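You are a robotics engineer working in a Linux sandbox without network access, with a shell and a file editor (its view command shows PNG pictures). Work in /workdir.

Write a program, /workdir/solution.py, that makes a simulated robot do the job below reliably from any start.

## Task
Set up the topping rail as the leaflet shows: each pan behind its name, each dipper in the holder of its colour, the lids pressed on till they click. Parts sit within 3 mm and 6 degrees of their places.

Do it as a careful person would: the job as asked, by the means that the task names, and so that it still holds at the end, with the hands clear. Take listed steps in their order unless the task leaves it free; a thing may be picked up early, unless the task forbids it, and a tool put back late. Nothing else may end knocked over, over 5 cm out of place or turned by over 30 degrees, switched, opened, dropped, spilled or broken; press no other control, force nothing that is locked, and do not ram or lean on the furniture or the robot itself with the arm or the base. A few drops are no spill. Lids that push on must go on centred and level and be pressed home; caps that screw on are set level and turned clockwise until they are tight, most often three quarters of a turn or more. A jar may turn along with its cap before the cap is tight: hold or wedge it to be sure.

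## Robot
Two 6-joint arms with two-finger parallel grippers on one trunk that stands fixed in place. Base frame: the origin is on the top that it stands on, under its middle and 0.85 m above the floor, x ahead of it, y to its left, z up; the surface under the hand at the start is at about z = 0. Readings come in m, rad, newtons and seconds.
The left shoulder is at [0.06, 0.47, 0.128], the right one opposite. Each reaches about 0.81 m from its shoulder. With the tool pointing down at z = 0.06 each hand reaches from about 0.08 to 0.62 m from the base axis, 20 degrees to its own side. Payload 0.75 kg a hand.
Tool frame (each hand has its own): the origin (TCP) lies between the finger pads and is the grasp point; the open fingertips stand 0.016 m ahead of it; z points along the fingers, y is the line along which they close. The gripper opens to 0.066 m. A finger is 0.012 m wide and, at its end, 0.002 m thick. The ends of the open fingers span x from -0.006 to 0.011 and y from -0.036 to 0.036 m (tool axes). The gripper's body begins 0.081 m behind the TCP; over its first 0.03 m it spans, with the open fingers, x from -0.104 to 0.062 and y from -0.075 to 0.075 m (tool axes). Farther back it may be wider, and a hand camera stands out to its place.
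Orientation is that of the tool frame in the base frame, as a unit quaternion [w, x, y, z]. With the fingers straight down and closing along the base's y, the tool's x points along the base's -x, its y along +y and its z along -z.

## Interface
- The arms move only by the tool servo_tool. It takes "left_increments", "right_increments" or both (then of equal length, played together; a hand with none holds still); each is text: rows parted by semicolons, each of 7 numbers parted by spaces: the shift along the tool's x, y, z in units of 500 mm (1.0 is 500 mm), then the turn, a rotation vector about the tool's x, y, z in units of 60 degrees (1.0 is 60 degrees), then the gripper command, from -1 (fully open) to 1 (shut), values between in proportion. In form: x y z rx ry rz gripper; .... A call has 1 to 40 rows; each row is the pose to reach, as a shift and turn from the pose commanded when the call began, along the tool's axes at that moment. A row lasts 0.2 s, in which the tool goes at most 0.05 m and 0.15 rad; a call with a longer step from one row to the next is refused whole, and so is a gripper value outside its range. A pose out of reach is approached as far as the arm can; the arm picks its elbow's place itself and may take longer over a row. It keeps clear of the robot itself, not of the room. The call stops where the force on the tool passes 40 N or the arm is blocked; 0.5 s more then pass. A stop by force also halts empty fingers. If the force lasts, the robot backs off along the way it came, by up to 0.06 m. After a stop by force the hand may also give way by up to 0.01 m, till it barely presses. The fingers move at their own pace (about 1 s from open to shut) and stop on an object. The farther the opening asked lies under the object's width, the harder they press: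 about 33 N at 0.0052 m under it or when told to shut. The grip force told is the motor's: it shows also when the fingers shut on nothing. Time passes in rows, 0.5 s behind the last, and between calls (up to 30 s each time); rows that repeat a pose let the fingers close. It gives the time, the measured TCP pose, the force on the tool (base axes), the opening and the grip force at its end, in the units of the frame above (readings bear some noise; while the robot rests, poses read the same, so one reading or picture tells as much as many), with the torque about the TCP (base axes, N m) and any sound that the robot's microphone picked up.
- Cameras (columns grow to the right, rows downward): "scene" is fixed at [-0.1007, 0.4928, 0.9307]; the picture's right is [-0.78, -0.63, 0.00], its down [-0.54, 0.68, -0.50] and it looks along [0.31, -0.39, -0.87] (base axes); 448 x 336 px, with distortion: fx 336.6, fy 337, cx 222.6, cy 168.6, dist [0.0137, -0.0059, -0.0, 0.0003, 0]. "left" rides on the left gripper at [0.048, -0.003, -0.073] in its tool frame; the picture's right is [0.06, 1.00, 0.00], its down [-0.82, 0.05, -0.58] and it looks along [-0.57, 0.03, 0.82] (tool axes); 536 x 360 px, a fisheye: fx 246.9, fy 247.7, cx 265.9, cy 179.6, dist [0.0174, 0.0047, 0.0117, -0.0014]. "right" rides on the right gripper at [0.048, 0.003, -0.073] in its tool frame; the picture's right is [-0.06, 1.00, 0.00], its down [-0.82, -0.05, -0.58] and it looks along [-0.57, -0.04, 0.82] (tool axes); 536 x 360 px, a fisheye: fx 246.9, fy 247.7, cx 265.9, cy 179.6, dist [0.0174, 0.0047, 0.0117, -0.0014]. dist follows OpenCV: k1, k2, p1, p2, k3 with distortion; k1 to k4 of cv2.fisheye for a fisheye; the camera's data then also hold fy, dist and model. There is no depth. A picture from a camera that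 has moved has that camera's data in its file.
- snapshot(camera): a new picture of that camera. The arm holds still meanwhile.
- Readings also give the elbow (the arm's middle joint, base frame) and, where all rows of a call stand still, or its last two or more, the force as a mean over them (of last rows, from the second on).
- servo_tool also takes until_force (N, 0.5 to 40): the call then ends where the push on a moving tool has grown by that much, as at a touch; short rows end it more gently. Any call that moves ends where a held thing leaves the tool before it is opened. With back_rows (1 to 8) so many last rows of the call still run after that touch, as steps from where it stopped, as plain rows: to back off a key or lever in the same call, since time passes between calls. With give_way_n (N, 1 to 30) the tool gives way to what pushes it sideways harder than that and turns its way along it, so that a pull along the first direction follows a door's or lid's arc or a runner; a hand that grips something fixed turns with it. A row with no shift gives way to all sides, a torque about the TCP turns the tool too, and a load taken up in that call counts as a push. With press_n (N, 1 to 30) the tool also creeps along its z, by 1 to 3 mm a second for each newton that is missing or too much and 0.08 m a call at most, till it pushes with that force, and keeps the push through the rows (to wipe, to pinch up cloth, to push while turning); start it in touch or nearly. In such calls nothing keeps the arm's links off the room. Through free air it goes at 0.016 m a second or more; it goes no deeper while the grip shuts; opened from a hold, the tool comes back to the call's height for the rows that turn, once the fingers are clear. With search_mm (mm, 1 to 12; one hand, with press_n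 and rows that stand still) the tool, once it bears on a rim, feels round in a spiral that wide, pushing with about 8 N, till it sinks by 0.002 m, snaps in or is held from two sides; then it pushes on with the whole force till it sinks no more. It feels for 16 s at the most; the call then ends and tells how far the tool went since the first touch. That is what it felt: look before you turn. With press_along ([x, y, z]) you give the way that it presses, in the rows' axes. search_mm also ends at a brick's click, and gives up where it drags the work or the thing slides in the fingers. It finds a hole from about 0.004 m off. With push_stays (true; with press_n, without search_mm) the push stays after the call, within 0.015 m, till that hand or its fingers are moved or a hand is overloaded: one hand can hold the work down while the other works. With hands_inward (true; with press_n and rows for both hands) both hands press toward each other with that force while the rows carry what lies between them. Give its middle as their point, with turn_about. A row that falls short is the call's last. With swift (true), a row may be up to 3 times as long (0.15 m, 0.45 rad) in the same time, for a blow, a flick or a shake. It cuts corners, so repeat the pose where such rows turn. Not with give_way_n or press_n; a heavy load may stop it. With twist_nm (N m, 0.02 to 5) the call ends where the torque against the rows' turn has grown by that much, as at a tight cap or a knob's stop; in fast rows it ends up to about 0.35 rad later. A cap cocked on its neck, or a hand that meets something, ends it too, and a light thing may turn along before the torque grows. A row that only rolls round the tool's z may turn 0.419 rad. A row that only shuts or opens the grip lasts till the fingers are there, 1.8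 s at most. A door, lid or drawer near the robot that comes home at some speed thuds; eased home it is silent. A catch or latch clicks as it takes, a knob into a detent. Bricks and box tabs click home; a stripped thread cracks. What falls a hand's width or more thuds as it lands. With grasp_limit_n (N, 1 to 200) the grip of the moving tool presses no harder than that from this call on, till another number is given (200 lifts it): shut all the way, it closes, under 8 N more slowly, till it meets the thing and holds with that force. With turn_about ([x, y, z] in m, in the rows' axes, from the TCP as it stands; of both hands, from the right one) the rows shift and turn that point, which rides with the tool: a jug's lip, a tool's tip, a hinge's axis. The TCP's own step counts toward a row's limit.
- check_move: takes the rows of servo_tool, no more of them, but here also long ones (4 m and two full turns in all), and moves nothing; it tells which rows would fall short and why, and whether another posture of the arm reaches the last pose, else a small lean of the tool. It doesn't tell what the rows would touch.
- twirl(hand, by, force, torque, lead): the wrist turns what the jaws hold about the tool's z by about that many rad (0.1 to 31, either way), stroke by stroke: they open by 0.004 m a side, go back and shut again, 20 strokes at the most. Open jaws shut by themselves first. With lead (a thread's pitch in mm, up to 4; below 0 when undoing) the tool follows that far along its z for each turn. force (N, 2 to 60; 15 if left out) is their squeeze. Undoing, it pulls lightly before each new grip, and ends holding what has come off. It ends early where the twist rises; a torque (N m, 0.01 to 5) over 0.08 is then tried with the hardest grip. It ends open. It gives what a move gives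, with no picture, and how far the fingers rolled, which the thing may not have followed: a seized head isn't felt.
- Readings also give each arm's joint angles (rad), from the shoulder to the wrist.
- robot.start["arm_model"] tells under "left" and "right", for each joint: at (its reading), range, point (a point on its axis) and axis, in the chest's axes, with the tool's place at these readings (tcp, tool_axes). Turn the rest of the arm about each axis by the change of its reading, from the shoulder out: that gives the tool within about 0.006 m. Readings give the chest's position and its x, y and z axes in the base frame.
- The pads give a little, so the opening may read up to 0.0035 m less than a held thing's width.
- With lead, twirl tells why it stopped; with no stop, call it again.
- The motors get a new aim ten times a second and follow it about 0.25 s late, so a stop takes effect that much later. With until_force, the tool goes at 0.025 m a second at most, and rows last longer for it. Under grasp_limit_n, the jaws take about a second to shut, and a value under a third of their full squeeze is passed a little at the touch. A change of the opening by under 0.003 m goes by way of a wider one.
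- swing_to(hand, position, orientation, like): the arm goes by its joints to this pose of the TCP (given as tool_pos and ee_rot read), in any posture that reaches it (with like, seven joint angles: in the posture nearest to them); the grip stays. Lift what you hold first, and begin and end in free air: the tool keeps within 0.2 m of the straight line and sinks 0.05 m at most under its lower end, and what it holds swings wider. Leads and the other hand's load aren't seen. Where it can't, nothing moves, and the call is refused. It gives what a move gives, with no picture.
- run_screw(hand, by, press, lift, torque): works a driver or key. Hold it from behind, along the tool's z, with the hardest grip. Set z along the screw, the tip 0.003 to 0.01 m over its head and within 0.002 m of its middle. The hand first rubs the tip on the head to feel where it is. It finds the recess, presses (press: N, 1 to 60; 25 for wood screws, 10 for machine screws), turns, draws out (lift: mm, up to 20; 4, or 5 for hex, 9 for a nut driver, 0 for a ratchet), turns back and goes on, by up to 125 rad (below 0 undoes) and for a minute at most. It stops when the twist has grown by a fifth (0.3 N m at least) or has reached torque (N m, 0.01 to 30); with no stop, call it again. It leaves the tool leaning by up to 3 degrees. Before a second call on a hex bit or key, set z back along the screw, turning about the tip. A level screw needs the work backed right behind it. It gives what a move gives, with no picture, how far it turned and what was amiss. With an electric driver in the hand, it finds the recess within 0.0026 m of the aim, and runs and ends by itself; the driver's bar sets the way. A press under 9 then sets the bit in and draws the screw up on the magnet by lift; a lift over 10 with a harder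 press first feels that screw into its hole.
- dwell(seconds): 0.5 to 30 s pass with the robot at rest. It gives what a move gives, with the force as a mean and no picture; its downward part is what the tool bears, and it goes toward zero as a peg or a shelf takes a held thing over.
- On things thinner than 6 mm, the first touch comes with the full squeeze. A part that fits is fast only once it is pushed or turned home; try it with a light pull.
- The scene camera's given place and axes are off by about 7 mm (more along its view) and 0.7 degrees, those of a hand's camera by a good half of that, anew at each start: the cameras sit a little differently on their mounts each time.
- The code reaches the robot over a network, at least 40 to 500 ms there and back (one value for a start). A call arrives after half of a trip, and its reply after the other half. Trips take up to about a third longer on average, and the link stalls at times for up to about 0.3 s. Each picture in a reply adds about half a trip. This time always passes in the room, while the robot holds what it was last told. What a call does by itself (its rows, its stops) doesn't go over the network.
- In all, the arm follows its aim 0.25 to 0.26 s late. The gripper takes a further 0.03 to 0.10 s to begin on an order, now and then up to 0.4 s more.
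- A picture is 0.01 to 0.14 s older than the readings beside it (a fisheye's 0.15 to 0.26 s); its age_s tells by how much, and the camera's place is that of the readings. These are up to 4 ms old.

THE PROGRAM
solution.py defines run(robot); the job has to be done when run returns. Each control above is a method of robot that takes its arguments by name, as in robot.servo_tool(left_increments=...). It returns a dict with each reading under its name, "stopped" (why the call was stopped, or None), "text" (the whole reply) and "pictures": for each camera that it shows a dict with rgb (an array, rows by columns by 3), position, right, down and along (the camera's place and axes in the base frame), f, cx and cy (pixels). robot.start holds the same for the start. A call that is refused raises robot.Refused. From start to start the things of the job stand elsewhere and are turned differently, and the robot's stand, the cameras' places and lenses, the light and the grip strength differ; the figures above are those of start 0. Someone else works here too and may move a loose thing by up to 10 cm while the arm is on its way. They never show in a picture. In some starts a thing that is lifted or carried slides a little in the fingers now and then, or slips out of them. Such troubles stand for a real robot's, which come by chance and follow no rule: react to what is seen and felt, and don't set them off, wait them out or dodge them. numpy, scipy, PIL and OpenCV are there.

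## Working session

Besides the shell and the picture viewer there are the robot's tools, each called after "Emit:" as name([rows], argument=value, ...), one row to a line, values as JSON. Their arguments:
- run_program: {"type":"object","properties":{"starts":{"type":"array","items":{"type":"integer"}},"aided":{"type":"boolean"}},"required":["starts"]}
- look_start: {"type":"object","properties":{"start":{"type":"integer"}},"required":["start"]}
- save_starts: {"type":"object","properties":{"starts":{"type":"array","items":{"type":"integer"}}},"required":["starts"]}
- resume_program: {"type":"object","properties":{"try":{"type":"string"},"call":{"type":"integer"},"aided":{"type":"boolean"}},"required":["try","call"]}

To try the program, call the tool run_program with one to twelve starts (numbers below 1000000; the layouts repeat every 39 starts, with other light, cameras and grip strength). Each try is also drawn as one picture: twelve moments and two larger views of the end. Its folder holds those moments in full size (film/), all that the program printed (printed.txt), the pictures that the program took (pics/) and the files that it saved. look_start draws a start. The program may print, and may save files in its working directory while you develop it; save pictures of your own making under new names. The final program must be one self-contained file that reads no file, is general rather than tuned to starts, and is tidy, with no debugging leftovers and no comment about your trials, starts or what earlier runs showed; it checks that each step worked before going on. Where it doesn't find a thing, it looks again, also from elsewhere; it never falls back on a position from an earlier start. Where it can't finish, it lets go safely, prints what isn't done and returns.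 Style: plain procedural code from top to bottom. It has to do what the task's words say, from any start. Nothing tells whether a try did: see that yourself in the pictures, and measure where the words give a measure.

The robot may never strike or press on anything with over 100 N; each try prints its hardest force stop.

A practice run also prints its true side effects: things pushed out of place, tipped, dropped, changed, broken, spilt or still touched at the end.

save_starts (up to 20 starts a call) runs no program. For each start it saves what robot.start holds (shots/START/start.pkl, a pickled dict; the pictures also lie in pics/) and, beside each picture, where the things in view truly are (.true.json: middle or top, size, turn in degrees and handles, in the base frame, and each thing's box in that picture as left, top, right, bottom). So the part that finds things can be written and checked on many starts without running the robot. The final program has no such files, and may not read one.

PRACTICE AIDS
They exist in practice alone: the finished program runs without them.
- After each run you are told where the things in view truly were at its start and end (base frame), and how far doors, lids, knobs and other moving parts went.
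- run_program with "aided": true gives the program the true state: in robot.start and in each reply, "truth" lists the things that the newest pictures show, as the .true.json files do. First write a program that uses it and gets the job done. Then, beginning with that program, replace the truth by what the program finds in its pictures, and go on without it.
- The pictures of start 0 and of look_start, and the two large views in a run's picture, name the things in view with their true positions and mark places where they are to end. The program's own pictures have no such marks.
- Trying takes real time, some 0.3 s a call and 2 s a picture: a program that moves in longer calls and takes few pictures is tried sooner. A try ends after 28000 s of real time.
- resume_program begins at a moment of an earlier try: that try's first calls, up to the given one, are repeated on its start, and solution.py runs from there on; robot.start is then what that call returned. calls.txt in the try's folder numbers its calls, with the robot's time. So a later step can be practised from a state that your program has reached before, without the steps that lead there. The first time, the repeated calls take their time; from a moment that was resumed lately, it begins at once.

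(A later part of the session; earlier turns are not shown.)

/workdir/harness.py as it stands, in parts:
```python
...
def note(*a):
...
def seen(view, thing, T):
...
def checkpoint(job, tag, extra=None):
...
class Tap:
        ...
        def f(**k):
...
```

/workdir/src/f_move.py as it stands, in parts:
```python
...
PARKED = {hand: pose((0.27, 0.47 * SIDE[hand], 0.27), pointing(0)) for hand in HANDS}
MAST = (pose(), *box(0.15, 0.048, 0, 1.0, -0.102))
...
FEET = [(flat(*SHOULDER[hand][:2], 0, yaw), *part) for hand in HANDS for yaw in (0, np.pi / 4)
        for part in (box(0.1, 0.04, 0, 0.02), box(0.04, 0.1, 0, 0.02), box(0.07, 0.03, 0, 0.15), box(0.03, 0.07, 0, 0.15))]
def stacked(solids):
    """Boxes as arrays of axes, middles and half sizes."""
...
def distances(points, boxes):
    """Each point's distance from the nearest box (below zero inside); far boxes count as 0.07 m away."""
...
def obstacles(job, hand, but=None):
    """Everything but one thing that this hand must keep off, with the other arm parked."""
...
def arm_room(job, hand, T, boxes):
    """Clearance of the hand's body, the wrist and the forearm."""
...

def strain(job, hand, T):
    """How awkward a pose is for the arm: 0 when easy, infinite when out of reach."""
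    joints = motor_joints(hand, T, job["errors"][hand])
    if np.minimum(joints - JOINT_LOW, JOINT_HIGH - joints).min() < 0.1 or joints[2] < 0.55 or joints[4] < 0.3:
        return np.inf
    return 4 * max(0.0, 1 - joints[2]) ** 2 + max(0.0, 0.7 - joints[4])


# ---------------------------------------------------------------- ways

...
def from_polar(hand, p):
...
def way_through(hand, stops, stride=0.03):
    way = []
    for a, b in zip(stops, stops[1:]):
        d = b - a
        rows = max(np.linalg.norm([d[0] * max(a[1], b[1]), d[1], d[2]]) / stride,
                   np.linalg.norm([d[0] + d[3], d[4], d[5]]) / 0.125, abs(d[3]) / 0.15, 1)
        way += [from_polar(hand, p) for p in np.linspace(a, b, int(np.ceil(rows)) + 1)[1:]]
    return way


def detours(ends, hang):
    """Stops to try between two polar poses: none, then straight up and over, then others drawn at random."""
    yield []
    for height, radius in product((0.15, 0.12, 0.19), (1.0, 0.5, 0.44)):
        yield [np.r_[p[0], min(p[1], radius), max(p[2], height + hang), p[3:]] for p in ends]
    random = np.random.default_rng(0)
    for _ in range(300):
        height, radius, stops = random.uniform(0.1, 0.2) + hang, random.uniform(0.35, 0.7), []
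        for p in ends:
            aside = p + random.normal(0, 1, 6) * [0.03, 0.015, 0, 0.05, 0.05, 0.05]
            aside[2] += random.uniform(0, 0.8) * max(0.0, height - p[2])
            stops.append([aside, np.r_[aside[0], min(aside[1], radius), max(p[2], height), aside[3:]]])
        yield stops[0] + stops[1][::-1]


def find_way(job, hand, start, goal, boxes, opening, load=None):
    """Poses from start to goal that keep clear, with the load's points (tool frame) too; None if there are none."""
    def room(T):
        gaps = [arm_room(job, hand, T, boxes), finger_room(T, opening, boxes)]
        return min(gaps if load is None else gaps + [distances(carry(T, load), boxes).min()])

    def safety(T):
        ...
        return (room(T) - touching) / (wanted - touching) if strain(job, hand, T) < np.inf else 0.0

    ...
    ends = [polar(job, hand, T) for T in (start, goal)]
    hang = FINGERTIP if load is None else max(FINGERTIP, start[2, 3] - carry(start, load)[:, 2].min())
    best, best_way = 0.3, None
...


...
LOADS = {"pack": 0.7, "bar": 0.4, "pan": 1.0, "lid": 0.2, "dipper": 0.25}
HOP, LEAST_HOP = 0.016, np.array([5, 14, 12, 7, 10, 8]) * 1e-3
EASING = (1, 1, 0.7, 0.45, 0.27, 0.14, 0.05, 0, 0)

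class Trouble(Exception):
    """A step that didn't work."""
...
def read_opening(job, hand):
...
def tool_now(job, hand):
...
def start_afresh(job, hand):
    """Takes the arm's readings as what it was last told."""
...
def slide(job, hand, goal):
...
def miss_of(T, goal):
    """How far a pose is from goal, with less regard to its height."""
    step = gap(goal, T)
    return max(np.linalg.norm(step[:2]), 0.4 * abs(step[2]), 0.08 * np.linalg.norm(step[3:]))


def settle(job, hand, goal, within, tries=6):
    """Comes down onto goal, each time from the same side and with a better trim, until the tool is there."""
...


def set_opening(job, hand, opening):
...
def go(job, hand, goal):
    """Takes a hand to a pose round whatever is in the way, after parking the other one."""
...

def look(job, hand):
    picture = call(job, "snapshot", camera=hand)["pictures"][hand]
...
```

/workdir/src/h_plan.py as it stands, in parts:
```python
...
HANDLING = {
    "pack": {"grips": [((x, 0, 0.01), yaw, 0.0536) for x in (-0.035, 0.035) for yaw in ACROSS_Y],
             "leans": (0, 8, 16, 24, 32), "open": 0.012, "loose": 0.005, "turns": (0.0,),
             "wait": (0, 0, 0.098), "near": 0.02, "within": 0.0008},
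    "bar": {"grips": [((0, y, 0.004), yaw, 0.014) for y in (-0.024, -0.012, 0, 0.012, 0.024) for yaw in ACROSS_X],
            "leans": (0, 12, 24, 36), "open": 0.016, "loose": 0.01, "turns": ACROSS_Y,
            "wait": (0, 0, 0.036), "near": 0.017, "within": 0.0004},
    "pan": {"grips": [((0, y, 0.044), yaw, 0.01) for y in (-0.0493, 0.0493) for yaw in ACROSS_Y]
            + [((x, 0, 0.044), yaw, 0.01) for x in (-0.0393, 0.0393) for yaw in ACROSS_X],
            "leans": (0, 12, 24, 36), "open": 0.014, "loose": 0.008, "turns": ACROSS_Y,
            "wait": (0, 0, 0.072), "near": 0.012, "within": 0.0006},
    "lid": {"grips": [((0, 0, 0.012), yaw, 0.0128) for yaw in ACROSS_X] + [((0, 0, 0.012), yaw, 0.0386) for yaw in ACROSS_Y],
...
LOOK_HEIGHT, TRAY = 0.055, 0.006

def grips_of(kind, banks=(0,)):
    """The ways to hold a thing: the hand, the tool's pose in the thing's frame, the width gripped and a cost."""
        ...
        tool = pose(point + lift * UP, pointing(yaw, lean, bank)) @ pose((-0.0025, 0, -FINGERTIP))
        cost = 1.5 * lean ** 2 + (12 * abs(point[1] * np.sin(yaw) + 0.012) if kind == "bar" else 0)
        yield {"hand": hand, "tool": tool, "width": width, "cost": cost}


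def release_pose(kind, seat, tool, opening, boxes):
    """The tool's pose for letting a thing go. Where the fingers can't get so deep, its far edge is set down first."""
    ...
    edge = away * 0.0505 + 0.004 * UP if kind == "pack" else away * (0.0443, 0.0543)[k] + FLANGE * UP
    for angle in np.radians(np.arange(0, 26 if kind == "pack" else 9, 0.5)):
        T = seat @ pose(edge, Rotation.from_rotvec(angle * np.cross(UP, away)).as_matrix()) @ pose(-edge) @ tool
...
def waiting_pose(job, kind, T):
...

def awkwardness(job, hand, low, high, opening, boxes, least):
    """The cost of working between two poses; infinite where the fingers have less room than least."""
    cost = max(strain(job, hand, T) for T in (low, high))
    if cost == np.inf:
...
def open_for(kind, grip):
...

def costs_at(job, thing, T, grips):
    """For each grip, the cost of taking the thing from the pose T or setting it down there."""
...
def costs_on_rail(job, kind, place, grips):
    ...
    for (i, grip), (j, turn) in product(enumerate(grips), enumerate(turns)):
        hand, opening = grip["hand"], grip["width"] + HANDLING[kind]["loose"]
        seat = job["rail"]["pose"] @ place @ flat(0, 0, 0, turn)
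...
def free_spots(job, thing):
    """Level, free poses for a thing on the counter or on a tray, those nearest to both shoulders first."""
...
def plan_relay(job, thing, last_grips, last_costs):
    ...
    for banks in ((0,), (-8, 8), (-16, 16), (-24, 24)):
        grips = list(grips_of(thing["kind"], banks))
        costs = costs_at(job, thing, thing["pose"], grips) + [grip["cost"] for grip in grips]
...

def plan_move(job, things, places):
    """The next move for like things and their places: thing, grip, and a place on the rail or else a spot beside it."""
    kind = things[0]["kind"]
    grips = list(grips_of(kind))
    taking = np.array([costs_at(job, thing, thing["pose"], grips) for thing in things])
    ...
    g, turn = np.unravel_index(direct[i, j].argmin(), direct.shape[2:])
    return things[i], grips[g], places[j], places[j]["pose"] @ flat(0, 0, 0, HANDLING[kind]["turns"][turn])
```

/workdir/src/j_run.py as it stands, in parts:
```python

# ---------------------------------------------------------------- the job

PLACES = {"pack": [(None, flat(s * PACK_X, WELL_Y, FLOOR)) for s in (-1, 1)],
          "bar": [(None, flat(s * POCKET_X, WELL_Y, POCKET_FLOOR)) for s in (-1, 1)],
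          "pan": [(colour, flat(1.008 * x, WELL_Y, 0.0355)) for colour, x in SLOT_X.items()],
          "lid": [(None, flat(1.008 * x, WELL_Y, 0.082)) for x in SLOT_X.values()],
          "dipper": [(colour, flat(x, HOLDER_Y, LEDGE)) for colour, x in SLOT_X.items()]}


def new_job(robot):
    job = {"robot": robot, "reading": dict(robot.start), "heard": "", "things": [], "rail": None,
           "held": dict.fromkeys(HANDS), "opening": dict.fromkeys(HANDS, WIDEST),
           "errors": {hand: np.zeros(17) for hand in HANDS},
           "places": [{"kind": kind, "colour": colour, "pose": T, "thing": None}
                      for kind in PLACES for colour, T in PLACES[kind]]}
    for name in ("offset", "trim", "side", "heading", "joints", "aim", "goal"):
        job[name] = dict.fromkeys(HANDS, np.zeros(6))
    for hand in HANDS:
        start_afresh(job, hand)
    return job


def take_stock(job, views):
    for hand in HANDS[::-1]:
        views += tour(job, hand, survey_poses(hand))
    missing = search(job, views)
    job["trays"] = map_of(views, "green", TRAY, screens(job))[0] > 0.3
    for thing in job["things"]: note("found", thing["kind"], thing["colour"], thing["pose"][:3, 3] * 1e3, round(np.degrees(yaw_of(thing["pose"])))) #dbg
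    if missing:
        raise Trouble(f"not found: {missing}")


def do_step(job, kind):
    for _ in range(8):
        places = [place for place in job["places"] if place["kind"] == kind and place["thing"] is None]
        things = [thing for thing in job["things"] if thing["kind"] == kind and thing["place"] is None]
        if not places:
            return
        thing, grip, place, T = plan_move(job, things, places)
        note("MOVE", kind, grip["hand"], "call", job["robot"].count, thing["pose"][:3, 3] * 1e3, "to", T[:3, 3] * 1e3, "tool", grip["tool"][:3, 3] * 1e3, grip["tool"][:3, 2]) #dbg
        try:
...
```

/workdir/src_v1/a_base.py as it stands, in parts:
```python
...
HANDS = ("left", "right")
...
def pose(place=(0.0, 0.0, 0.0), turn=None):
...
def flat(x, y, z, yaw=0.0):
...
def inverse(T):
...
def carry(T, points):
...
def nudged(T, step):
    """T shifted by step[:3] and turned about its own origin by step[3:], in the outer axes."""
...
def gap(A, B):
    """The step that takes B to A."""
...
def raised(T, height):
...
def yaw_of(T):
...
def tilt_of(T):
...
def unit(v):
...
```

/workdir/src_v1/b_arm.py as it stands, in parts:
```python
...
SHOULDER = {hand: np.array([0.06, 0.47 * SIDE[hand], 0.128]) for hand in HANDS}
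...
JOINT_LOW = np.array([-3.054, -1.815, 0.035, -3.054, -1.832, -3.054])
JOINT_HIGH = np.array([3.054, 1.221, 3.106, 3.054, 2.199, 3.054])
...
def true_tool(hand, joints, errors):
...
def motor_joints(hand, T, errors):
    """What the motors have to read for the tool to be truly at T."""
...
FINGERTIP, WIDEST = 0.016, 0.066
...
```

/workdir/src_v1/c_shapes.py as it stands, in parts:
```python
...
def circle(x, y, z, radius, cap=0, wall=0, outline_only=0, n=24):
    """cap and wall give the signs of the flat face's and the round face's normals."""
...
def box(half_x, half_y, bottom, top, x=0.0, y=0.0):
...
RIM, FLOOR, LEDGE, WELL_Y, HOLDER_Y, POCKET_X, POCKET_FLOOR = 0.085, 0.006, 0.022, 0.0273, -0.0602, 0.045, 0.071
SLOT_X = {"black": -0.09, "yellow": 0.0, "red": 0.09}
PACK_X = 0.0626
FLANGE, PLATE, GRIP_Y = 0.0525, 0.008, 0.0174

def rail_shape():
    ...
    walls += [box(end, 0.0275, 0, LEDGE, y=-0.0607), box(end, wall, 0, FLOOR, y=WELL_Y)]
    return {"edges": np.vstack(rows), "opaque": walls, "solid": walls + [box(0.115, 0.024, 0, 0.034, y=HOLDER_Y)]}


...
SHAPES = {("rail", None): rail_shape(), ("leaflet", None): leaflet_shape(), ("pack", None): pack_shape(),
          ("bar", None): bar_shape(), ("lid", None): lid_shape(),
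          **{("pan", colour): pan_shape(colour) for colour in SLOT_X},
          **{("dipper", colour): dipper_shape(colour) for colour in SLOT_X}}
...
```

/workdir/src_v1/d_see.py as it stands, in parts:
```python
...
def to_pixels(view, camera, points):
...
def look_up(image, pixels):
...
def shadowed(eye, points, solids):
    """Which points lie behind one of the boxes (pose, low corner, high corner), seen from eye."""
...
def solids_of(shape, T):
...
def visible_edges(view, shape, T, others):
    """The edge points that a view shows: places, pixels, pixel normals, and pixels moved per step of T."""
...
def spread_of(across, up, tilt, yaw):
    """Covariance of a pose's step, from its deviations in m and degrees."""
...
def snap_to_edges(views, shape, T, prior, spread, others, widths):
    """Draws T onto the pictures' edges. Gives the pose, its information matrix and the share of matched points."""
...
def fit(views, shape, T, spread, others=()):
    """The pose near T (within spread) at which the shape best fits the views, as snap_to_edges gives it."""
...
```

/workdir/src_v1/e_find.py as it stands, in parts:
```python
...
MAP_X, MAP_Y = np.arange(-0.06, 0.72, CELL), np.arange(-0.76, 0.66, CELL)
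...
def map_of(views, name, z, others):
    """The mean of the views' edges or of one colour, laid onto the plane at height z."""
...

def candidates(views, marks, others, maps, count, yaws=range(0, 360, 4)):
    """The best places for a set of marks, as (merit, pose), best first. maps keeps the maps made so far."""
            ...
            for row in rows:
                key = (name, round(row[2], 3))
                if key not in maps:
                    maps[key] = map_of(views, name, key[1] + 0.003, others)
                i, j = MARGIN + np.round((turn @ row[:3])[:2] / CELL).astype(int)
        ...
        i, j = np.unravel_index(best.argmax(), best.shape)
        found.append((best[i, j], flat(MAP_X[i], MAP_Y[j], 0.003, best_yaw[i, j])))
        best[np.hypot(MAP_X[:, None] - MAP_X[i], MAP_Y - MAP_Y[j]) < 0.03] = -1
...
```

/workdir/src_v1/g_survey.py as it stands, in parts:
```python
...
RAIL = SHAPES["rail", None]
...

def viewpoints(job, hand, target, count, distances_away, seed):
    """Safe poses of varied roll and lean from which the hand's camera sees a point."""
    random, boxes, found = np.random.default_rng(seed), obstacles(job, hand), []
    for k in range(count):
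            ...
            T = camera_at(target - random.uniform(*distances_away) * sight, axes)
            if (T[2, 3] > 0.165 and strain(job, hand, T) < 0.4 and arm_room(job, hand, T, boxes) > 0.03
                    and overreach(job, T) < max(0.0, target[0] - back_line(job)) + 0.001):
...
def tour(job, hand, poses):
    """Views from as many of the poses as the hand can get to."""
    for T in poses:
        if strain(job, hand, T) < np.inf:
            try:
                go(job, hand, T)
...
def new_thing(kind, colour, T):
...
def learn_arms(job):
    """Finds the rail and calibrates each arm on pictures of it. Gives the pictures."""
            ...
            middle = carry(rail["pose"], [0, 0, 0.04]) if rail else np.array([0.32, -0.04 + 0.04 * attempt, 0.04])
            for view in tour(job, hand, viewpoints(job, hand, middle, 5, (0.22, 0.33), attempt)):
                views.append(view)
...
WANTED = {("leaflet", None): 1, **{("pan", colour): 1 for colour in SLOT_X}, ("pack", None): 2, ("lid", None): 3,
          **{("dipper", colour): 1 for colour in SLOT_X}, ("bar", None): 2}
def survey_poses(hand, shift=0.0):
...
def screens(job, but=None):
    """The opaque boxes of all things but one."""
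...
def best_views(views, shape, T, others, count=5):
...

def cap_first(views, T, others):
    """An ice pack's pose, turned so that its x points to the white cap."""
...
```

```bash
cd /workdir; python3 - <<'E'
def sub(f,*pairs):
    s=open('src/'+f).read()
    for a,b in zip(pairs[::2],pairs[1::2]):
        assert s.count(a)==1,(f,a,s.count(a))
        s=s.replace(a,b)
    open('src/'+f,'w').write(s)
def cut(f,a,b,new):
    s=open('src/'+f).read();i=s.index(a);j=s.index(b,i) if b else len(s)
    open('src/'+f,'w').write(s[:i]+new+s[j:])

sub('c_shapes.py','''    return {"edges": np.vstack(rows), "opaque": walls, "solid": walls + [box(0.115, 0.024, 0, 0.034, y=HOLDER_Y)]}
''','''    edges = np.vstack(rows)
    marks = [("edge", edges[edges[:, 2] == z][::3], weight) for z, weight in ((RIM, 1.0), (LEDGE, 0.5))]
    marks += [(colour, circle(SLOT_X[colour], HOLDER_Y, 0.027, 0.0225, n=12), 0.2) for colour in ("red", "yellow")]
    return {"edges": edges, "opaque": walls, "solid": walls + [box(0.115, 0.024, 0, 0.034, y=HOLDER_Y)], "marks": marks}
''')
sub('e_find.py','def candidates(views, marks, others, maps, count, yaws=range(0, 360, 4)):','def candidates(views, marks, others, maps, count, yaws=range(0, 360, 4), level=0.003):',
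 'key = (name, round(row[2], 3))','key = (name, round(row[2] + level, 3))','map_of(views, name, key[1] + 0.003, others)','map_of(views, *key, others)',
 'flat(MAP_X[i], MAP_Y[j], 0.003, best_yaw[i, j])','flat(MAP_X[i], MAP_Y[j], level, best_yaw[i, j])')
cut('f_move.py','def strain(','# ---------------------------------------------------------------- ways','''def strain(job, hand, T, spare=0.0):
    """How awkward a pose is for the arm: 0 when easy, infinite when the joints haven't so much to spare."""
    joints = motor_joints(hand, T, job["errors"][hand])
    slack = min(np.minimum(joints - JOINT_LOW, JOINT_HIGH - joints).min() - 0.03, (joints[2] - 0.4) / 2, joints[4] - 0.2)
    return np.inf if slack < spare else 4 * max(0.0, 1 - joints[2]) ** 2 + max(0.0, 0.7 - joints[4])


''')
sub('f_move.py','''    """Stops to try between two polar poses: none, then straight up and over, then others drawn at random."""
    yield []
    for height, radius in product((0.15, 0.12, 0.19), (1.0, 0.5, 0.44)):
        yield [np.r_[p[0], min(p[1], radius), max(p[2], height + hang), p[3:]] for p in ends]
''','''    """Stops to try between two polar poses: straight up and over, then none, then others drawn at random."""
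    for height, radius in product((0.108, 0.135, 0.16, 0.19), (1.0, 0.5, 0.44)):
        yield [np.r_[p[0], min(p[1], radius), max(p[2], height + hang), p[3:]] for p in ends]
    yield []
''','''    hang = FINGERTIP if load is None else max(''','''    hang = FINGERTIP + 0.025 if load is None else max(''',
'''                   np.linalg.norm([d[0] + d[3], d[4], d[5]]) / 0.125, abs(d[3]) / 0.15, 1)
        way += [from_polar(hand, p) for p in np.linspace(a, b, int(np.ceil(rows)) + 1)[1:]]
    return way
''','''                   np.linalg.norm([d[0] + d[3], d[4], d[5]]) / 0.125, abs(d[3]) / 0.15)
        way += [from_polar(hand, p) for p in np.linspace(a, b, int(np.ceil(rows)) + 1)[1:]]
    return way or [from_polar(hand, stops[-1])]
''','HOP, LEAST_HOP = 0.016, np.array([5, 14, 12, 7, 10, 8]) * 1e-3','HOP, LEAST_HOP = 0.024, np.array([6, 22, 20, 9, 15, 8]) * 1e-3',
'EASING = (1, 1, 0.7, 0.45, 0.27, 0.14, 0.05, 0, 0)','EASING = (1, 1, 0.7, 0.45, 0.26, 0.12, 0.035, 0, 0)','0.4 * abs(step[2]), 0.08 *','0.25 * abs(step[2]), 0.07 *',
'def settle(job, hand, goal, within, tries=6):','def settle(job, hand, goal, within, tries=4):',
'''def look(job, hand):''','''def rise(job, hand, height):
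    """Lifts the hand straight up by height, or as far as it easily gets."""
    lifts = [raised(job["goal"][hand], share * height) for share in (1, 0.8, 0.6, 0.4, 0.2)]
    slide(job, hand, next((T for T in lifts if strain(job, hand, T, 0.02) < np.inf), job["goal"][hand]))


def look(job, hand):''')
sub('g_survey.py','strain(job, hand, T) < 0.4 and','strain(job, hand, T, 0.1) < 0.4 and','if strain(job, hand, T) < np.inf:\n            try:','if strain(job, hand, T, 0.07) < np.inf:\n            try:')
cut('g_survey.py','def cap_first(',None,'''def cap_sign(views, T, others):
    """How plainly the views show a cap at the end of an ice pack to which T's x points; below zero for none."""
    x, y = np.meshgrid(np.arange(0.055, 0.0615, 0.001), np.linspace(-0.018, 0.018, 37))
    points, flanks, signs = carry(T, np.stack([x, y, np.full_like(x, 0.012)], -1)), np.abs(y[:, 0]) > 0.0095, []
    for view in views:
        eye, pixels = view["camera"][:3, 3], to_pixels(view, view["camera"], points)
        sight = carry(inverse(T), eye) - [0.055, 0, 0.012]
        if (np.linalg.norm(sight) < 0.42 and unit(sight)[0] > -0.15 and abs(unit(sight)[1]) < 0.6
                and look_up(view["clear"], pixels).min() > 0.99 and not shadowed(eye, points[::6, 3], others).any()):
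            tone = look_up(view["soft"], pixels).reshape(len(y), -1)
            slope, mean = np.polyfit(y[flanks, 0], tone[flanks], 1)
            rest = (tone - y[:, :1] * slope - mean) ** 2
            signs.append(np.sqrt(rest[np.abs(y[:, 0]) < 0.0075].mean()) / (np.sqrt(rest[flanks].mean()) + 0.5))
    return np.log(np.median(signs or [3.0]) / 3 + 0.01)


def search(job, views, level=0.003):
    """Adds the wanted things that the views show at this level and that aren't known yet."""
    maps = {}
    for kind, colour in set(missing(job)):
        shape, others, found = SHAPES[kind, colour], screens(job), []
        taken = stacked([MAST] + FEET + [(thing["pose"], *part) for thing in job["things"]
                                         for part in thing["shape"]["opaque" if level > 0.01 else "solid"]])
        for merit, T in candidates(views, shape["marks"], solids_of(RAIL, job["rail"]["pose"]), maps, 25, level=level):
            if merit < 0.5 or len(found) > 5 or distances(carry(T, shape["core"]), taken).min() < -0.004:
                continue
            tilt = 3 if kind == "pack" or job["lost"] else 0.5
            spread = spread_of(0.003, 0.003, tilt, 6 if kind in ("dipper", "leaflet") else 3)
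            T, _, share = fit(best_views(views, shape, T, others), shape, T, spread, others)
            note("  cand", kind, colour, T[:3, 3] * 1e3, round(np.degrees(yaw_of(T))), "%.2f %.2f" % (merit, share)) #dbg
            if merit + share > (1.2 if kind == "leaflet" else 1.52):
                found.append((merit + share, T))
        for _, T in sorted(found, key=lambda entry: -entry[0]):
            twin = any(np.linalg.norm(thing["pose"][:3, 3] - T[:3, 3]) < 0.02 for thing in job["things"])
            if (kind, colour) in missing(job) and not twin:
                note("found", kind, colour, T[:3, 3] * 1e3, round(np.degrees(yaw_of(T))), "tilt %.1f" % np.degrees(tilt_of(T))) #dbg
                job["things"].append(new_thing(kind, colour, T))


def missing(job):
    known = [(thing["kind"], thing["colour"]) for thing in job["things"]]
    return [name for name, count in WANTED.items() for _ in range(count - known.count(name))]


def hands_for(point):
    return sorted(HANDS, key=lambda hand: np.linalg.norm(point - SHOULDER[hand]))


def look_at(job, hand, point, count, distances_away):
    return list(tour(job, hand, viewpoints(job, hand, point, count, distances_away)))


def find_caps(job, views):
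    """Turns each loose ice pack's frame so that its x points to the cap; looks closer where that isn't plain."""
    for pack in (thing for thing in job["things"] if thing["kind"] == "pack" and not thing["place"]):
        for attempt in range(3):
            ends, point = (pack["pose"], pack["pose"] @ flat(0, 0, 0, np.pi)), pack["pose"][:3, 3]
            signs = [cap_sign(views, T, screens(job, pack)) for T in ends]
            note("cap", np.array(signs)) #dbg
            pack["pose"] = ends[np.argmax(signs)]
            if max(signs) > 0.3 and np.ptp(signs) > 0.8:
                break
            views = views + look_at(job, hands_for(point)[attempt == 1], point, 3, (0.22, 0.27))


def search_rail(job, views):
    """Finds the rail anew after it was shifted. Tells whether the views show it."""
    rail, fits = job["rail"], []
    yaws = np.degrees(yaw_of(rail["pose"])) + np.arange(-30, 31, 1.5)
    others = [solid for thing in job["things"] if thing is not rail and not is_on_rail(job, thing)
              for solid in solids_of(thing["shape"], thing["pose"])]
    for _, T in candidates(views, RAIL["marks"], [], {}, 3, yaws, 0.0):
        fits.append(fit(best_views(views, RAIL, T, others), RAIL, T, spread_of(0.004, 0.0007, 0.15, 1.5), others))
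    T, _, share = max(fits, key=lambda found: found[2])
    note("search rail", [round(f[2], 2) for f in fits], gap(T, rail["pose"]) * 1e3) #dbg
    if share > 0.56:
        move_rail(job, T)
    return share > 0.56


def on_rail(job, T):
    return inverse(job["rail"]["pose"]) @ T


def is_on_rail(job, thing):
    x, y = on_rail(job, thing["pose"])[:2, 3]
    return abs(x) < 0.14 and abs(y) < 0.088 and not any(thing is held for held in job["held"].values())


def move_rail(job, T):
    change = T @ inverse(job["rail"]["pose"])
    for thing in [thing for thing in job["things"] if is_on_rail(job, thing)]:
        thing["pose"] = change @ thing["pose"]
''')
sub('g_survey.py','def viewpoints(job, hand, target, count, distances_away, seed):','def viewpoints(job, hand, target, count, distances_away):',
'random, boxes, found = np.random.default_rng(seed), obstacles(job, hand), []','random, boxes, found = job["random"], obstacles(job, hand), []','viewpoints(job, hand, middle, 5, (0.22, 0.33), attempt)','viewpoints(job, hand, middle, 5, (0.22, 0.33))',
'for kind, colour in set(missing(job)):','for kind, colour in dict.fromkeys(missing(job)):')
sub('h_plan.py','((0, y, 0.044), yaw, 0.01)','((0, y, 0.041), yaw, 0.01)','((x, 0, 0.044), yaw, 0.01)','((x, 0, 0.041), yaw, 0.01)','"wait": (0, 0, 0.072), "near": 0.012, "within": 0.0006','"wait": (0, 0, 0.072), "near": 0.012, "within": 0.0009',
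'"near": 0.02, "within": 0.0008','"near": 0.02, "within": 0.0009','"near": 0.017, "within": 0.0004','"near": 0.019, "within": 0.0005','"near": 0.012, "within": 0.0006','"near": 0.013, "within": 0.0007',
'26 if kind == "pack" else 9','26 if kind == "pack" else 12','def grips_of(kind, banks=(0,)):','def grips_of(job, kind, banks=(0,)):',
'''        cost = 1.5 * lean ** 2 + (12 * abs(point[1] * np.sin(yaw) + 0.012) if kind == "bar" else 0)
        yield {"hand": hand, "tool": tool, "width": width, "cost": cost}''','''        name = (kind, hand, point, yaw, lean, bank)
        cost = (3 if lean > 0 else 1.5) * lean ** 2 + (12 * abs(point[1] * np.sin(yaw) + 0.012) if kind == "bar" else 0)
        yield {"name": name, "hand": hand, "tool": tool, "width": width, "cost": cost + job["failures"].get(name, 0)}''',
'def awkwardness(job, hand, low, high, opening, boxes, least):','def awkwardness(job, hand, low, high, opening, boxes, least, spare=0.1):','cost = max(strain(job, hand, T) for T in (low, high))','cost = max(strain(job, hand, T, spare) for T in (low, high))',
'grips = list(grips_of(thing["kind"], banks))','grips = list(grips_of(job, thing["kind"], banks))','grips = list(grips_of(kind))','grips = list(grips_of(job, kind))','def plan_move(job, things, places):','def cheapest_move(job, things, places):',
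'''    return things[i], grips[g], places[j], places[j]["pose"] @ flat(0, 0, 0, HANDLING[kind]["turns"][turn])''','''    return things[i], grips[g], places[j], places[j]["pose"] @ flat(0, 0, 0, HANDLING[kind]["turns"][turn])


def plan_move(job, things, places):
    """The cheapest move for which there are free ways to the thing and on with it."""
    for _ in range(8):
        thing, grip, place, T = cheapest_move(job, things, places)
        kind, hand, tool = thing["kind"], grip["hand"], grip["tool"]
        start, goal, boxes = raised(thing["pose"] @ tool, LOOK_HEIGHT), raised(T @ tool, LOOK_HEIGHT), obstacles(job, hand, thing)
        if place:
            goal = waiting_pose(job, kind, release_pose(kind, job["rail"]["pose"] @ T, tool, loose_for(kind, grip), boxes))
        if (find_way(job, hand, PARKED[hand], start, obstacles(job, hand), open_for(kind, grip))
                and find_way(job, hand, start, goal, boxes, grip["width"], carry(inverse(tool), thing["shape"]["hull"]))):
            return thing, grip, place, T
        job["failures"][grip["name"]] = job["failures"].get(grip["name"], 0) + 4
    raise Trouble(f"no free way for the {things[0]['kind']}")''',
'''def costs_at(''','''def loose_for(kind, grip):
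    return grip["width"] + HANDLING[kind]["loose"]


def costs_at(''','grip["hand"], grip["width"] + HANDLING[kind]["loose"]','grip["hand"], loose_for(kind, grip)')

open('src/i_work.py','w').write('''

# ---------------------------------------------------------------- keeping track of things

SEEN = 0.55


def tool_in(job, view):
    return true_tool(view["hand"], view["joints"], job["errors"][view["hand"]])


def forget(job, thing):
    """Notes that a thing has to be looked for."""
    note("FORGET", thing["kind"], thing["colour"], thing["pose"][:3, 3] * 1e3) #dbg
    job["lost"].append(thing)
    if thing is not job["rail"]:
        job["things"] = [other for other in job["things"] if other is not thing]
    if thing["place"]:
        thing["place"]["done"] = False


def check_surroundings(job, view):
    """Makes sure that the rail and the loose things in this view are still where they were."""
    for thing in job["things"]:
        shape, T, others = thing["shape"], thing["pose"], screens(job, thing)
        if (thing["kind"] != "leaflet" and (thing is job["rail"] or not is_on_rail(job, thing))
                and np.linalg.norm((view["camera"] - T)[:3, 3]) < 0.33 and len(visible_edges(view, shape, T, others)[0]) > 35
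                and snap_to_edges([view], shape, T, T, spread_of(0.0015, 0.001, 0.5, 1), others, (2.0, 1.3, 1.0))[2] < 0.42):
            forget(job, thing)
    if job["lost"]:
        raise Trouble("something was moved")


def locate(job, thing, view, guess):
    """Measures where a thing stands, near a guess."""
    spread = spread_of(0.003, 0.0006, 1 if thing["kind"] == "pack" else 0.4, 3)
    T, _, share = fit([view], thing["shape"], guess, spread, screens(job, thing))
    note("locate", thing["kind"], view["call"], "%.2f" % share, gap(T, guess) * 1e3, T[:3, 3] * 1e3) #dbg
    seen(view, thing, T) #dbg
    if share < SEEN:
        forget(job, thing)
        raise Trouble(f"the {thing['kind']} isn't where it was")
    thing["pose"] = T


def is_holding(job, hand):
    return job["held"][hand] is not None and read_opening(job, hand) > 0.6 * job["held"][hand]["grip"]["width"]


def check_hold(job, view, margin):
    """Measures how the hand holds its thing. What was known stays unless another pose fits better by margin."""
    hand, tool = view["hand"], tool_in(job, view)
    thing = job["held"][hand]
    known, shape, others = tool @ thing["in_hand"], thing["shape"], screens(job, thing)
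    arm = known[:3, 3] - carry(tool, [0, 0, FINGERTIP - 0.004])
    J = np.block([[tool[:3, :3], np.cross(tool[:3, :3].T, arm).T], [np.zeros((3, 3)), tool[:3, :3]]])
    sway = 0.04 if thing["kind"] == "pan" or thing["grip"]["name"][-1] else 0.01
    spread = J @ np.diag([0.0015, 0.0004, 0.0015, sway, 0.04, 0.01]) ** 2 @ J.T
    best, thing["pose"] = margin + snap_to_edges([view], shape, known, known, 0.01 * spread, others, (1.0, 1.0))[2], known
    for widening, doubt in ((1, 0.0), (12, 0.06)):
        T, _, share = fit([view], shape, known, widening * spread, others)
        note("hold", thing["kind"], view["call"], "%.2f %.2f" % (best - margin, share), gap(inverse(tool) @ T, thing["in_hand"]) * 1e3) #dbg
        if share - doubt > best:
            best, thing["pose"] = share, T
        if best > 0.7:
            break
    seen(view, thing, thing["pose"]) #dbg
    if not is_holding(job, hand) or best < SEEN - 0.05:
        raise Trouble(f"the {thing['kind']} isn't in the hand as it should be")
    thing["in_hand"] = inverse(tool) @ thing["pose"]


def rail_in(job, view):
    """The rail's pose as this view shows it, so that the camera's own errors drop out; None if it isn't there."""
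    known = job["rail"]["pose"]
    level = flat(*known[:2, 3], 0, yaw_of(known))
    T, _, share = fit([view], RAIL, level, spread_of(0.002, 0.0007, 0.15, 0.6), screens(job, job["rail"]))
    note("rail", view["call"], "%.2f" % share, gap(T, level) * 1e3) #dbg
    seen(view, job["rail"], T) #dbg
    return T if share > 0.5 else None


def find_rail_while_holding(job, hand):
    """Looks for the rail from higher up, without tipping what the hand holds."""
    rise(job, hand, 0.08)
    top, views = job["goal"][hand], []
    for x, y in ((0, 0), (0, 0.07), (0, -0.07), (-0.07, 0), (0.04, 0)):
        T = nudged(top, np.array([x, y, 0, 0, 0, 0]))
        if strain(job, hand, T, 0.05) < np.inf and arm_room(job, hand, T, obstacles(job, hand)) > 0.02:
            slide(job, hand, T)
            views.append(look(job, hand))
            job["held"][hand]["pose"] = T @ job["held"][hand]["in_hand"]
            if search_rail(job, views):
                return
    forget(job, job["rail"])
    raise Trouble("the rail isn't where it was")


def inspect(job, hand, thing, seat):
    """Measures from several sides how a thing lies near its seat (given in the rail's frame)."""
    views = [look(job, hand)] + look_at(job, hand, carry(job["rail"]["pose"] @ seat, [0, 0, 0.02]), 3, (0.17, 0.23))
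    rails = [(view, T) for view in views if (T := rail_in(job, view)) is not None]
    if len(rails) < min(2, len(views)):
        forget(job, job["rail"])
        forget(job, thing)
        raise Trouble("the rail isn't where it was")
    move_rail(job, rails[-1][1])
    views = [dict(view, camera=job["rail"]["pose"] @ inverse(T) @ view["camera"]) for view, T in rails]
    shape, others = thing["shape"], screens(job, thing)
    seated, _, share = fit(views, shape, job["rail"]["pose"] @ seat, spread_of(0.003, 0.0003, 0.15, 2.5), others)
    free, _, free_share = fit(views, shape, seated, spread_of(0.003, 0.005, 4, 3), others)
    thing["pose"] = free if free_share > share + 0.05 else seated
    note("RESULT", thing["kind"], views[-1]["call"], len(views), "%.2f" % share, gap(on_rail(job, seated), seat) * 1e3, "%.2f" % free_share, gap(on_rail(job, free), seat) * 1e3) #dbg
    for view, T in rails: seen(view, thing, T @ on_rail(job, thing["pose"])) #dbg
    if max(share, free_share) < SEEN - 0.05:
        forget(job, thing)
        raise Trouble(f"the {thing['kind']} isn't at its place")


# ---------------------------------------------------------------- taking and setting down

OVER = 0.028


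def take(job, thing, grip):
    hand, tool, known = grip["hand"], grip["tool"], thing["pose"]
    checkpoint(job, "take") #dbg
    go(job, hand, raised(known @ tool, LOOK_HEIGHT))
    set_opening(job, hand, open_for(thing["kind"], grip))
    for attempt in range(4):
        view = look(job, hand)
        locate(job, thing, view, known)
        check_surroundings(job, view)
        if miss_of(tool_in(job, view), raised(thing["pose"] @ tool, OVER)) < 0.0015:
            break
        settle(job, hand, raised(thing["pose"] @ tool, OVER), 0.001)
    slide(job, hand, thing["pose"] @ tool)
    note("  down", gap(job["goal"][hand], tool_now(job, hand)) * 1e3) #dbg
    view = look(job, hand)
    locate(job, thing, view, thing["pose"])
    if np.linalg.norm(gap(tool_in(job, view), thing["pose"] @ tool)[:3]) > 0.005:
        raise Trouble(f"the fingers didn't get round the {thing['kind']}")
    set_opening(job, hand, 0.0)
    note("shut", read_opening(job, hand), job["reading"][hand + "_finger_force"]) #dbg
    if abs(read_opening(job, hand) - grip["width"] + 0.001) > 0.004:
        forget(job, thing)
        raise Trouble(f"the fingers missed the {thing['kind']}")
    off_centre = gap(inverse(tool_in(job, view)) @ thing["pose"], inverse(tool))
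    thing.update(grip=grip, home=thing["pose"], in_hand=nudged(inverse(tool), off_centre * [1, 0, 1, 0, 1, 0]))
    job["held"][hand] = thing
    slide(job, hand, raised(job["goal"][hand], LOOK_HEIGHT))
    check_hold(job, look(job, hand), 0.0)


def let_go(job, hand):
    thing = job["held"][hand]
    thing["pose"], job["held"][hand] = tool_now(job, hand) @ thing["in_hand"], None
    set_opening(job, hand, loose_for(thing["kind"], thing["grip"]))
    slide(job, hand, raised(job["goal"][hand], max(LOOK_HEIGHT, HANDLING[thing["kind"]]["wait"][2] - 0.02)))


def set_down(job, hand, spot):
    """Sets the held thing on the counter."""
    thing = job["held"][hand]
    go(job, hand, raised(spot @ inverse(thing["in_hand"]), LOOK_HEIGHT))
    check_hold(job, look(job, hand), 0.02)
    settle(job, hand, raised(spot @ inverse(thing["in_hand"]), 0.012), 0.0015)
    slide(job, hand, raised(spot @ inverse(thing["in_hand"]), -0.0005))
    let_go(job, hand)
    thing["pose"] = spot


# ---------------------------------------------------------------- setting into the rail

def tool_for(job, hand, seat):
    """The tool's pose for letting the held thing go at a seat (given in the rail's frame)."""
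    thing = job["held"][hand]
    kind, opening = thing["kind"], loose_for(thing["kind"], thing["grip"])
    T = release_pose(kind, job["rail"]["pose"] @ seat, inverse(thing["in_hand"]), opening,
                     obstacles(dict(job, things=[job["rail"]]), hand))
    if awkwardness(job, hand, T, waiting_pose(job, kind, T), opening, obstacles(job, hand, thing), -0.001, 0.0) == np.inf:
        raise Trouble(f"the {kind} can't be set in with this grip")
    return T


def line_up(job, hand, seat):
    """Brings the held thing just over its seat."""
    kind = job["held"][hand]["kind"]
    near, within = HANDLING[kind]["near"], HANDLING[kind]["within"]
    go(job, hand, waiting_pose(job, kind, tool_for(job, hand, seat)))
    for attempt in range(4):
        view = look(job, hand)
        check_hold(job, view, 0.08 if attempt else 0.0)
        rail = rail_in(job, view)
        if rail is None:
            if attempt:
                slide(job, hand, waiting_pose(job, kind, job["goal"][hand]))
            find_rail_while_holding(job, hand)
            return False
        move_rail(job, rail)
        T = tool_for(job, hand, seat)
        note("line up", attempt, gap(raised(T, near), tool_in(job, view)) * 1e3) #dbg
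        if miss_of(tool_in(job, view), raised(T, near)) < within * (1.4 + 0.4 * attempt):
            break
        if attempt == 0:
            settle(job, hand, waiting_pose(job, kind, T), 0.002, 2)
        settle(job, hand, raised(T, near), within)
    return True


def press_lid(job, hand, T):
    """Pushes the held lid down until it clicks. Tells whether it did."""
    job["heard"] = ""
    slide(job, hand, T)
    for _ in range(6):
        note("press", gap(T, tool_now(job, hand)) * 1e3, job["reading"][hand + "_force"], job["heard"]) #dbg
        if "snap" in job["heard"] or job["reading"][hand + "_force"][2] > 28:
            break
        slide(job, hand, raised(job["goal"][hand], -0.004))
    slide(job, hand, T)
    return "snap" in job["heard"]


def lower(job, hand, T):
    """Lowers the held thing into its seat. Tells whether it got there."""
    slide(job, hand, T)
    note("  down", gap(T, tool_now(job, hand)) * 1e3, job["reading"][hand + "_force"]) #dbg
    return gap(tool_now(job, hand), T)[2] < 0.0045


def set_in(job, hand, seat):
    """Sets the held thing into a seat on the rail and lets go of it."""
    kind = job["held"][hand]["kind"]
    checkpoint(job, "set_in", seat) #dbg
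    for _ in range(5):
        if line_up(job, hand, seat):
            T = tool_for(job, hand, seat)
            checkpoint(job, "lined", seat) #dbg
            if (press_lid if kind == "lid" else lower)(job, hand, T):
                look(job, hand) #dbg
                return let_go(job, hand)
            look(job, hand) #dbg
            note("RETRY", kind, job["robot"].count) #dbg
            slide(job, hand, waiting_pose(job, kind, T))
    raise Trouble(f"the {kind} doesn't go into its place")
''')
open('src/j_run.py','w').write('''

# ---------------------------------------------------------------- the job

PLACES = {"pack": [(None, flat(s * PACK_X, WELL_Y, FLOOR)) for s in (-1, 1)],
          "bar": [(None, flat(s * POCKET_X, WELL_Y, POCKET_FLOOR)) for s in (-1, 1)],
          "pan": [(colour, flat(x, WELL_Y, PAN_SEAT)) for colour, x in SLOT_X.items()],
          "lid": [(None, flat(x, WELL_Y, PAN_SEAT + LID_SEAT)) for x in SLOT_X.values()],
          "dipper": [(colour, flat(x, HOLDER_Y, LEDGE)) for colour, x in SLOT_X.items()]}


def new_job(robot):
    job = {"robot": robot, "reading": dict(robot.start), "heard": "", "random": np.random.default_rng(0),
           "things": [], "lost": [], "rail": None, "failures": {},
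           "held": dict.fromkeys(HANDS), "opening": dict.fromkeys(HANDS, WIDEST),
           "errors": dict.fromkeys(HANDS, np.zeros(17)),
           "places": [{"kind": kind, "colour": colour, "pose": T, "done": False, "tries": 0}
                      for kind in PLACES for colour, T in PLACES[kind]]}
    for name in ("offset", "trim", "side", "heading", "joints", "aim", "goal"):
        job[name] = dict.fromkeys(HANDS, np.zeros(6))
    for hand in HANDS:
        start_afresh(job, hand)
    return job


def take_stock(job, views):
    """Looks over the whole counter, from other places again while something is missing."""
    for shift in (0.0, 0.04, -0.03):
        for hand in HANDS[::-1]:
            views += tour(job, hand, survey_poses(hand, shift))
        search_rail(job, views[-8:])
        search(job, views)
        if not missing(job):
            break
    job["trays"] = map_of(views, "green", TRAY, screens(job))[0] > 0.3
    find_caps(job, views)


def find_again(job):
    """Looks round the places where things were lost; if that fails, over the whole counter."""
    views, lost = [], job["lost"]
    for turn, thing in product((0, 1, 0), lost):
        point = np.r_[thing["pose"][:2, 3], 0.03]
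        views += look_at(job, hands_for(point)[turn], point, 4, (0.25, 0.35))
        if views and (all(other is not job["rail"] for other in lost) or search_rail(job, views)):
            for level in (0.003, 0.028, 0.035, 0.071, 0.085) if is_on_rail(job, thing) else (0.003,):
                search(job, views, level)
            if not missing(job):
                find_caps(job, views)
                break
    else:
        job["things"] = [thing for thing in job["things"] if is_on_rail(job, thing) or thing["kind"] == "leaflet"]
        take_stock(job, views)
    job["lost"] = []


def seat_for(job, kind, T):
    """Where a part is aimed at: the outer pans a little apart from the middle one, a lid where its pan is."""
    if kind == "pan":
        return pose((0.008 * T[0, 3], 0, 0)) @ T
    if kind == "lid":
        pans = [on_rail(job, thing["pose"]) for thing in job["things"] if thing["kind"] == "pan"]
        pan = min(pans, key=lambda other: np.linalg.norm((other - T)[:3, 3]))
        return flat(*pan[:2, 3], T[2, 3], yaw_of(T) + (yaw_of(pan) - yaw_of(T) + np.pi / 2) % np.pi - np.pi / 2)
    return T


def sits_right(job, thing, T):
    step = gap(on_rail(job, thing["pose"]), T)
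    return np.linalg.norm(step[:2]) < 0.0025 and step[2] < 0.002 and np.linalg.norm(step[3:]) < 0.06


def free_hand(job, hand):
    """After a step that failed: gets the hand clear, and puts back what it still holds."""
    thing = job["held"][hand]
    if is_holding(job, hand):
        rise(job, hand, 0.03)
        return set_down(job, hand, thing["home"] if not is_on_rail(job, {"pose": thing["home"]}) else next(free_spots(job, thing)))
    if thing:
        thing["pose"], job["held"][hand] = tool_now(job, hand) @ thing["in_hand"], None
        forget(job, thing)
    rise(job, hand, max(0.0, 0.17 - job["goal"][hand][2, 3]))


def move_one(job, things, places):
    thing, grip, place, T = plan_move(job, things, places)
    hand = grip["hand"]
    note("MOVE", thing["kind"], hand, "call", job["robot"].count, thing["pose"][:3, 3] * 1e3, "to", T[:3, 3] * 1e3, "tool", grip["tool"][:3, 3] * 1e3, grip["tool"][:3, 2]) #dbg
    try:
        take(job, thing, grip)
        if place is None:
            return set_down(job, hand, T)
        set_in(job, hand, seat_for(job, thing["kind"], T))
        inspect(job, hand, thing, T)
        if not sits_right(job, thing, T): note("MISPLACED", thing["kind"]) #dbg
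        if sits_right(job, thing, T) or thing["kind"] in ("pack", "pan", "lid"):
            thing["place"], place["done"] = place, True
    except Trouble as trouble:
        note("TROUBLE", job["robot"].count, trouble) #dbg
        checkpoint(job, "trouble", (hand, T)) #dbg
        look(job, hand) #dbg
        job["failures"][grip["name"]] = job["failures"].get(grip["name"], 0) + 0.3
        if not job["held"][hand]:
            set_opening(job, hand, open_for(thing["kind"], grip))
        free_hand(job, hand)


def do_step(job, kind):
    for _ in range(12):
        if job["lost"]:
            find_again(job)
        places = [place for place in job["places"] if place["kind"] == kind and not place["done"]]
        things = [thing for thing in job["things"] if thing["kind"] == kind and not thing["place"]]
        if not places:
            return
        if len(things) < len(places):
            raise Trouble(f"a {kind} can't be found")
        move_one(job, things, places)
    raise Trouble(f"a {kind} doesn't get to its place")


def run(robot):
    job = new_job(robot)
    take_stock(job, learn_arms(job))
    for kind in PLACES:
        do_step(job, kind)
    for hand in HANDS:
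        go(job, hand, PARKED[hand])
    print("done") #dbg
''')
sub('c_shapes.py','PACK_X = 0.0626\n','PACK_X, PAN_SEAT, LID_SEAT = 0.0626, 0.0355, 0.0465\n')
E
python3 build.py dev; sed -i 's/^def run(robot):\n    tap/&/' harness.py; python3 -c "
import pyflakes" 2>&1 | tail -1
```

```text
1689 lines
ModuleNotFoundError: No module named 'pyflakes'
```

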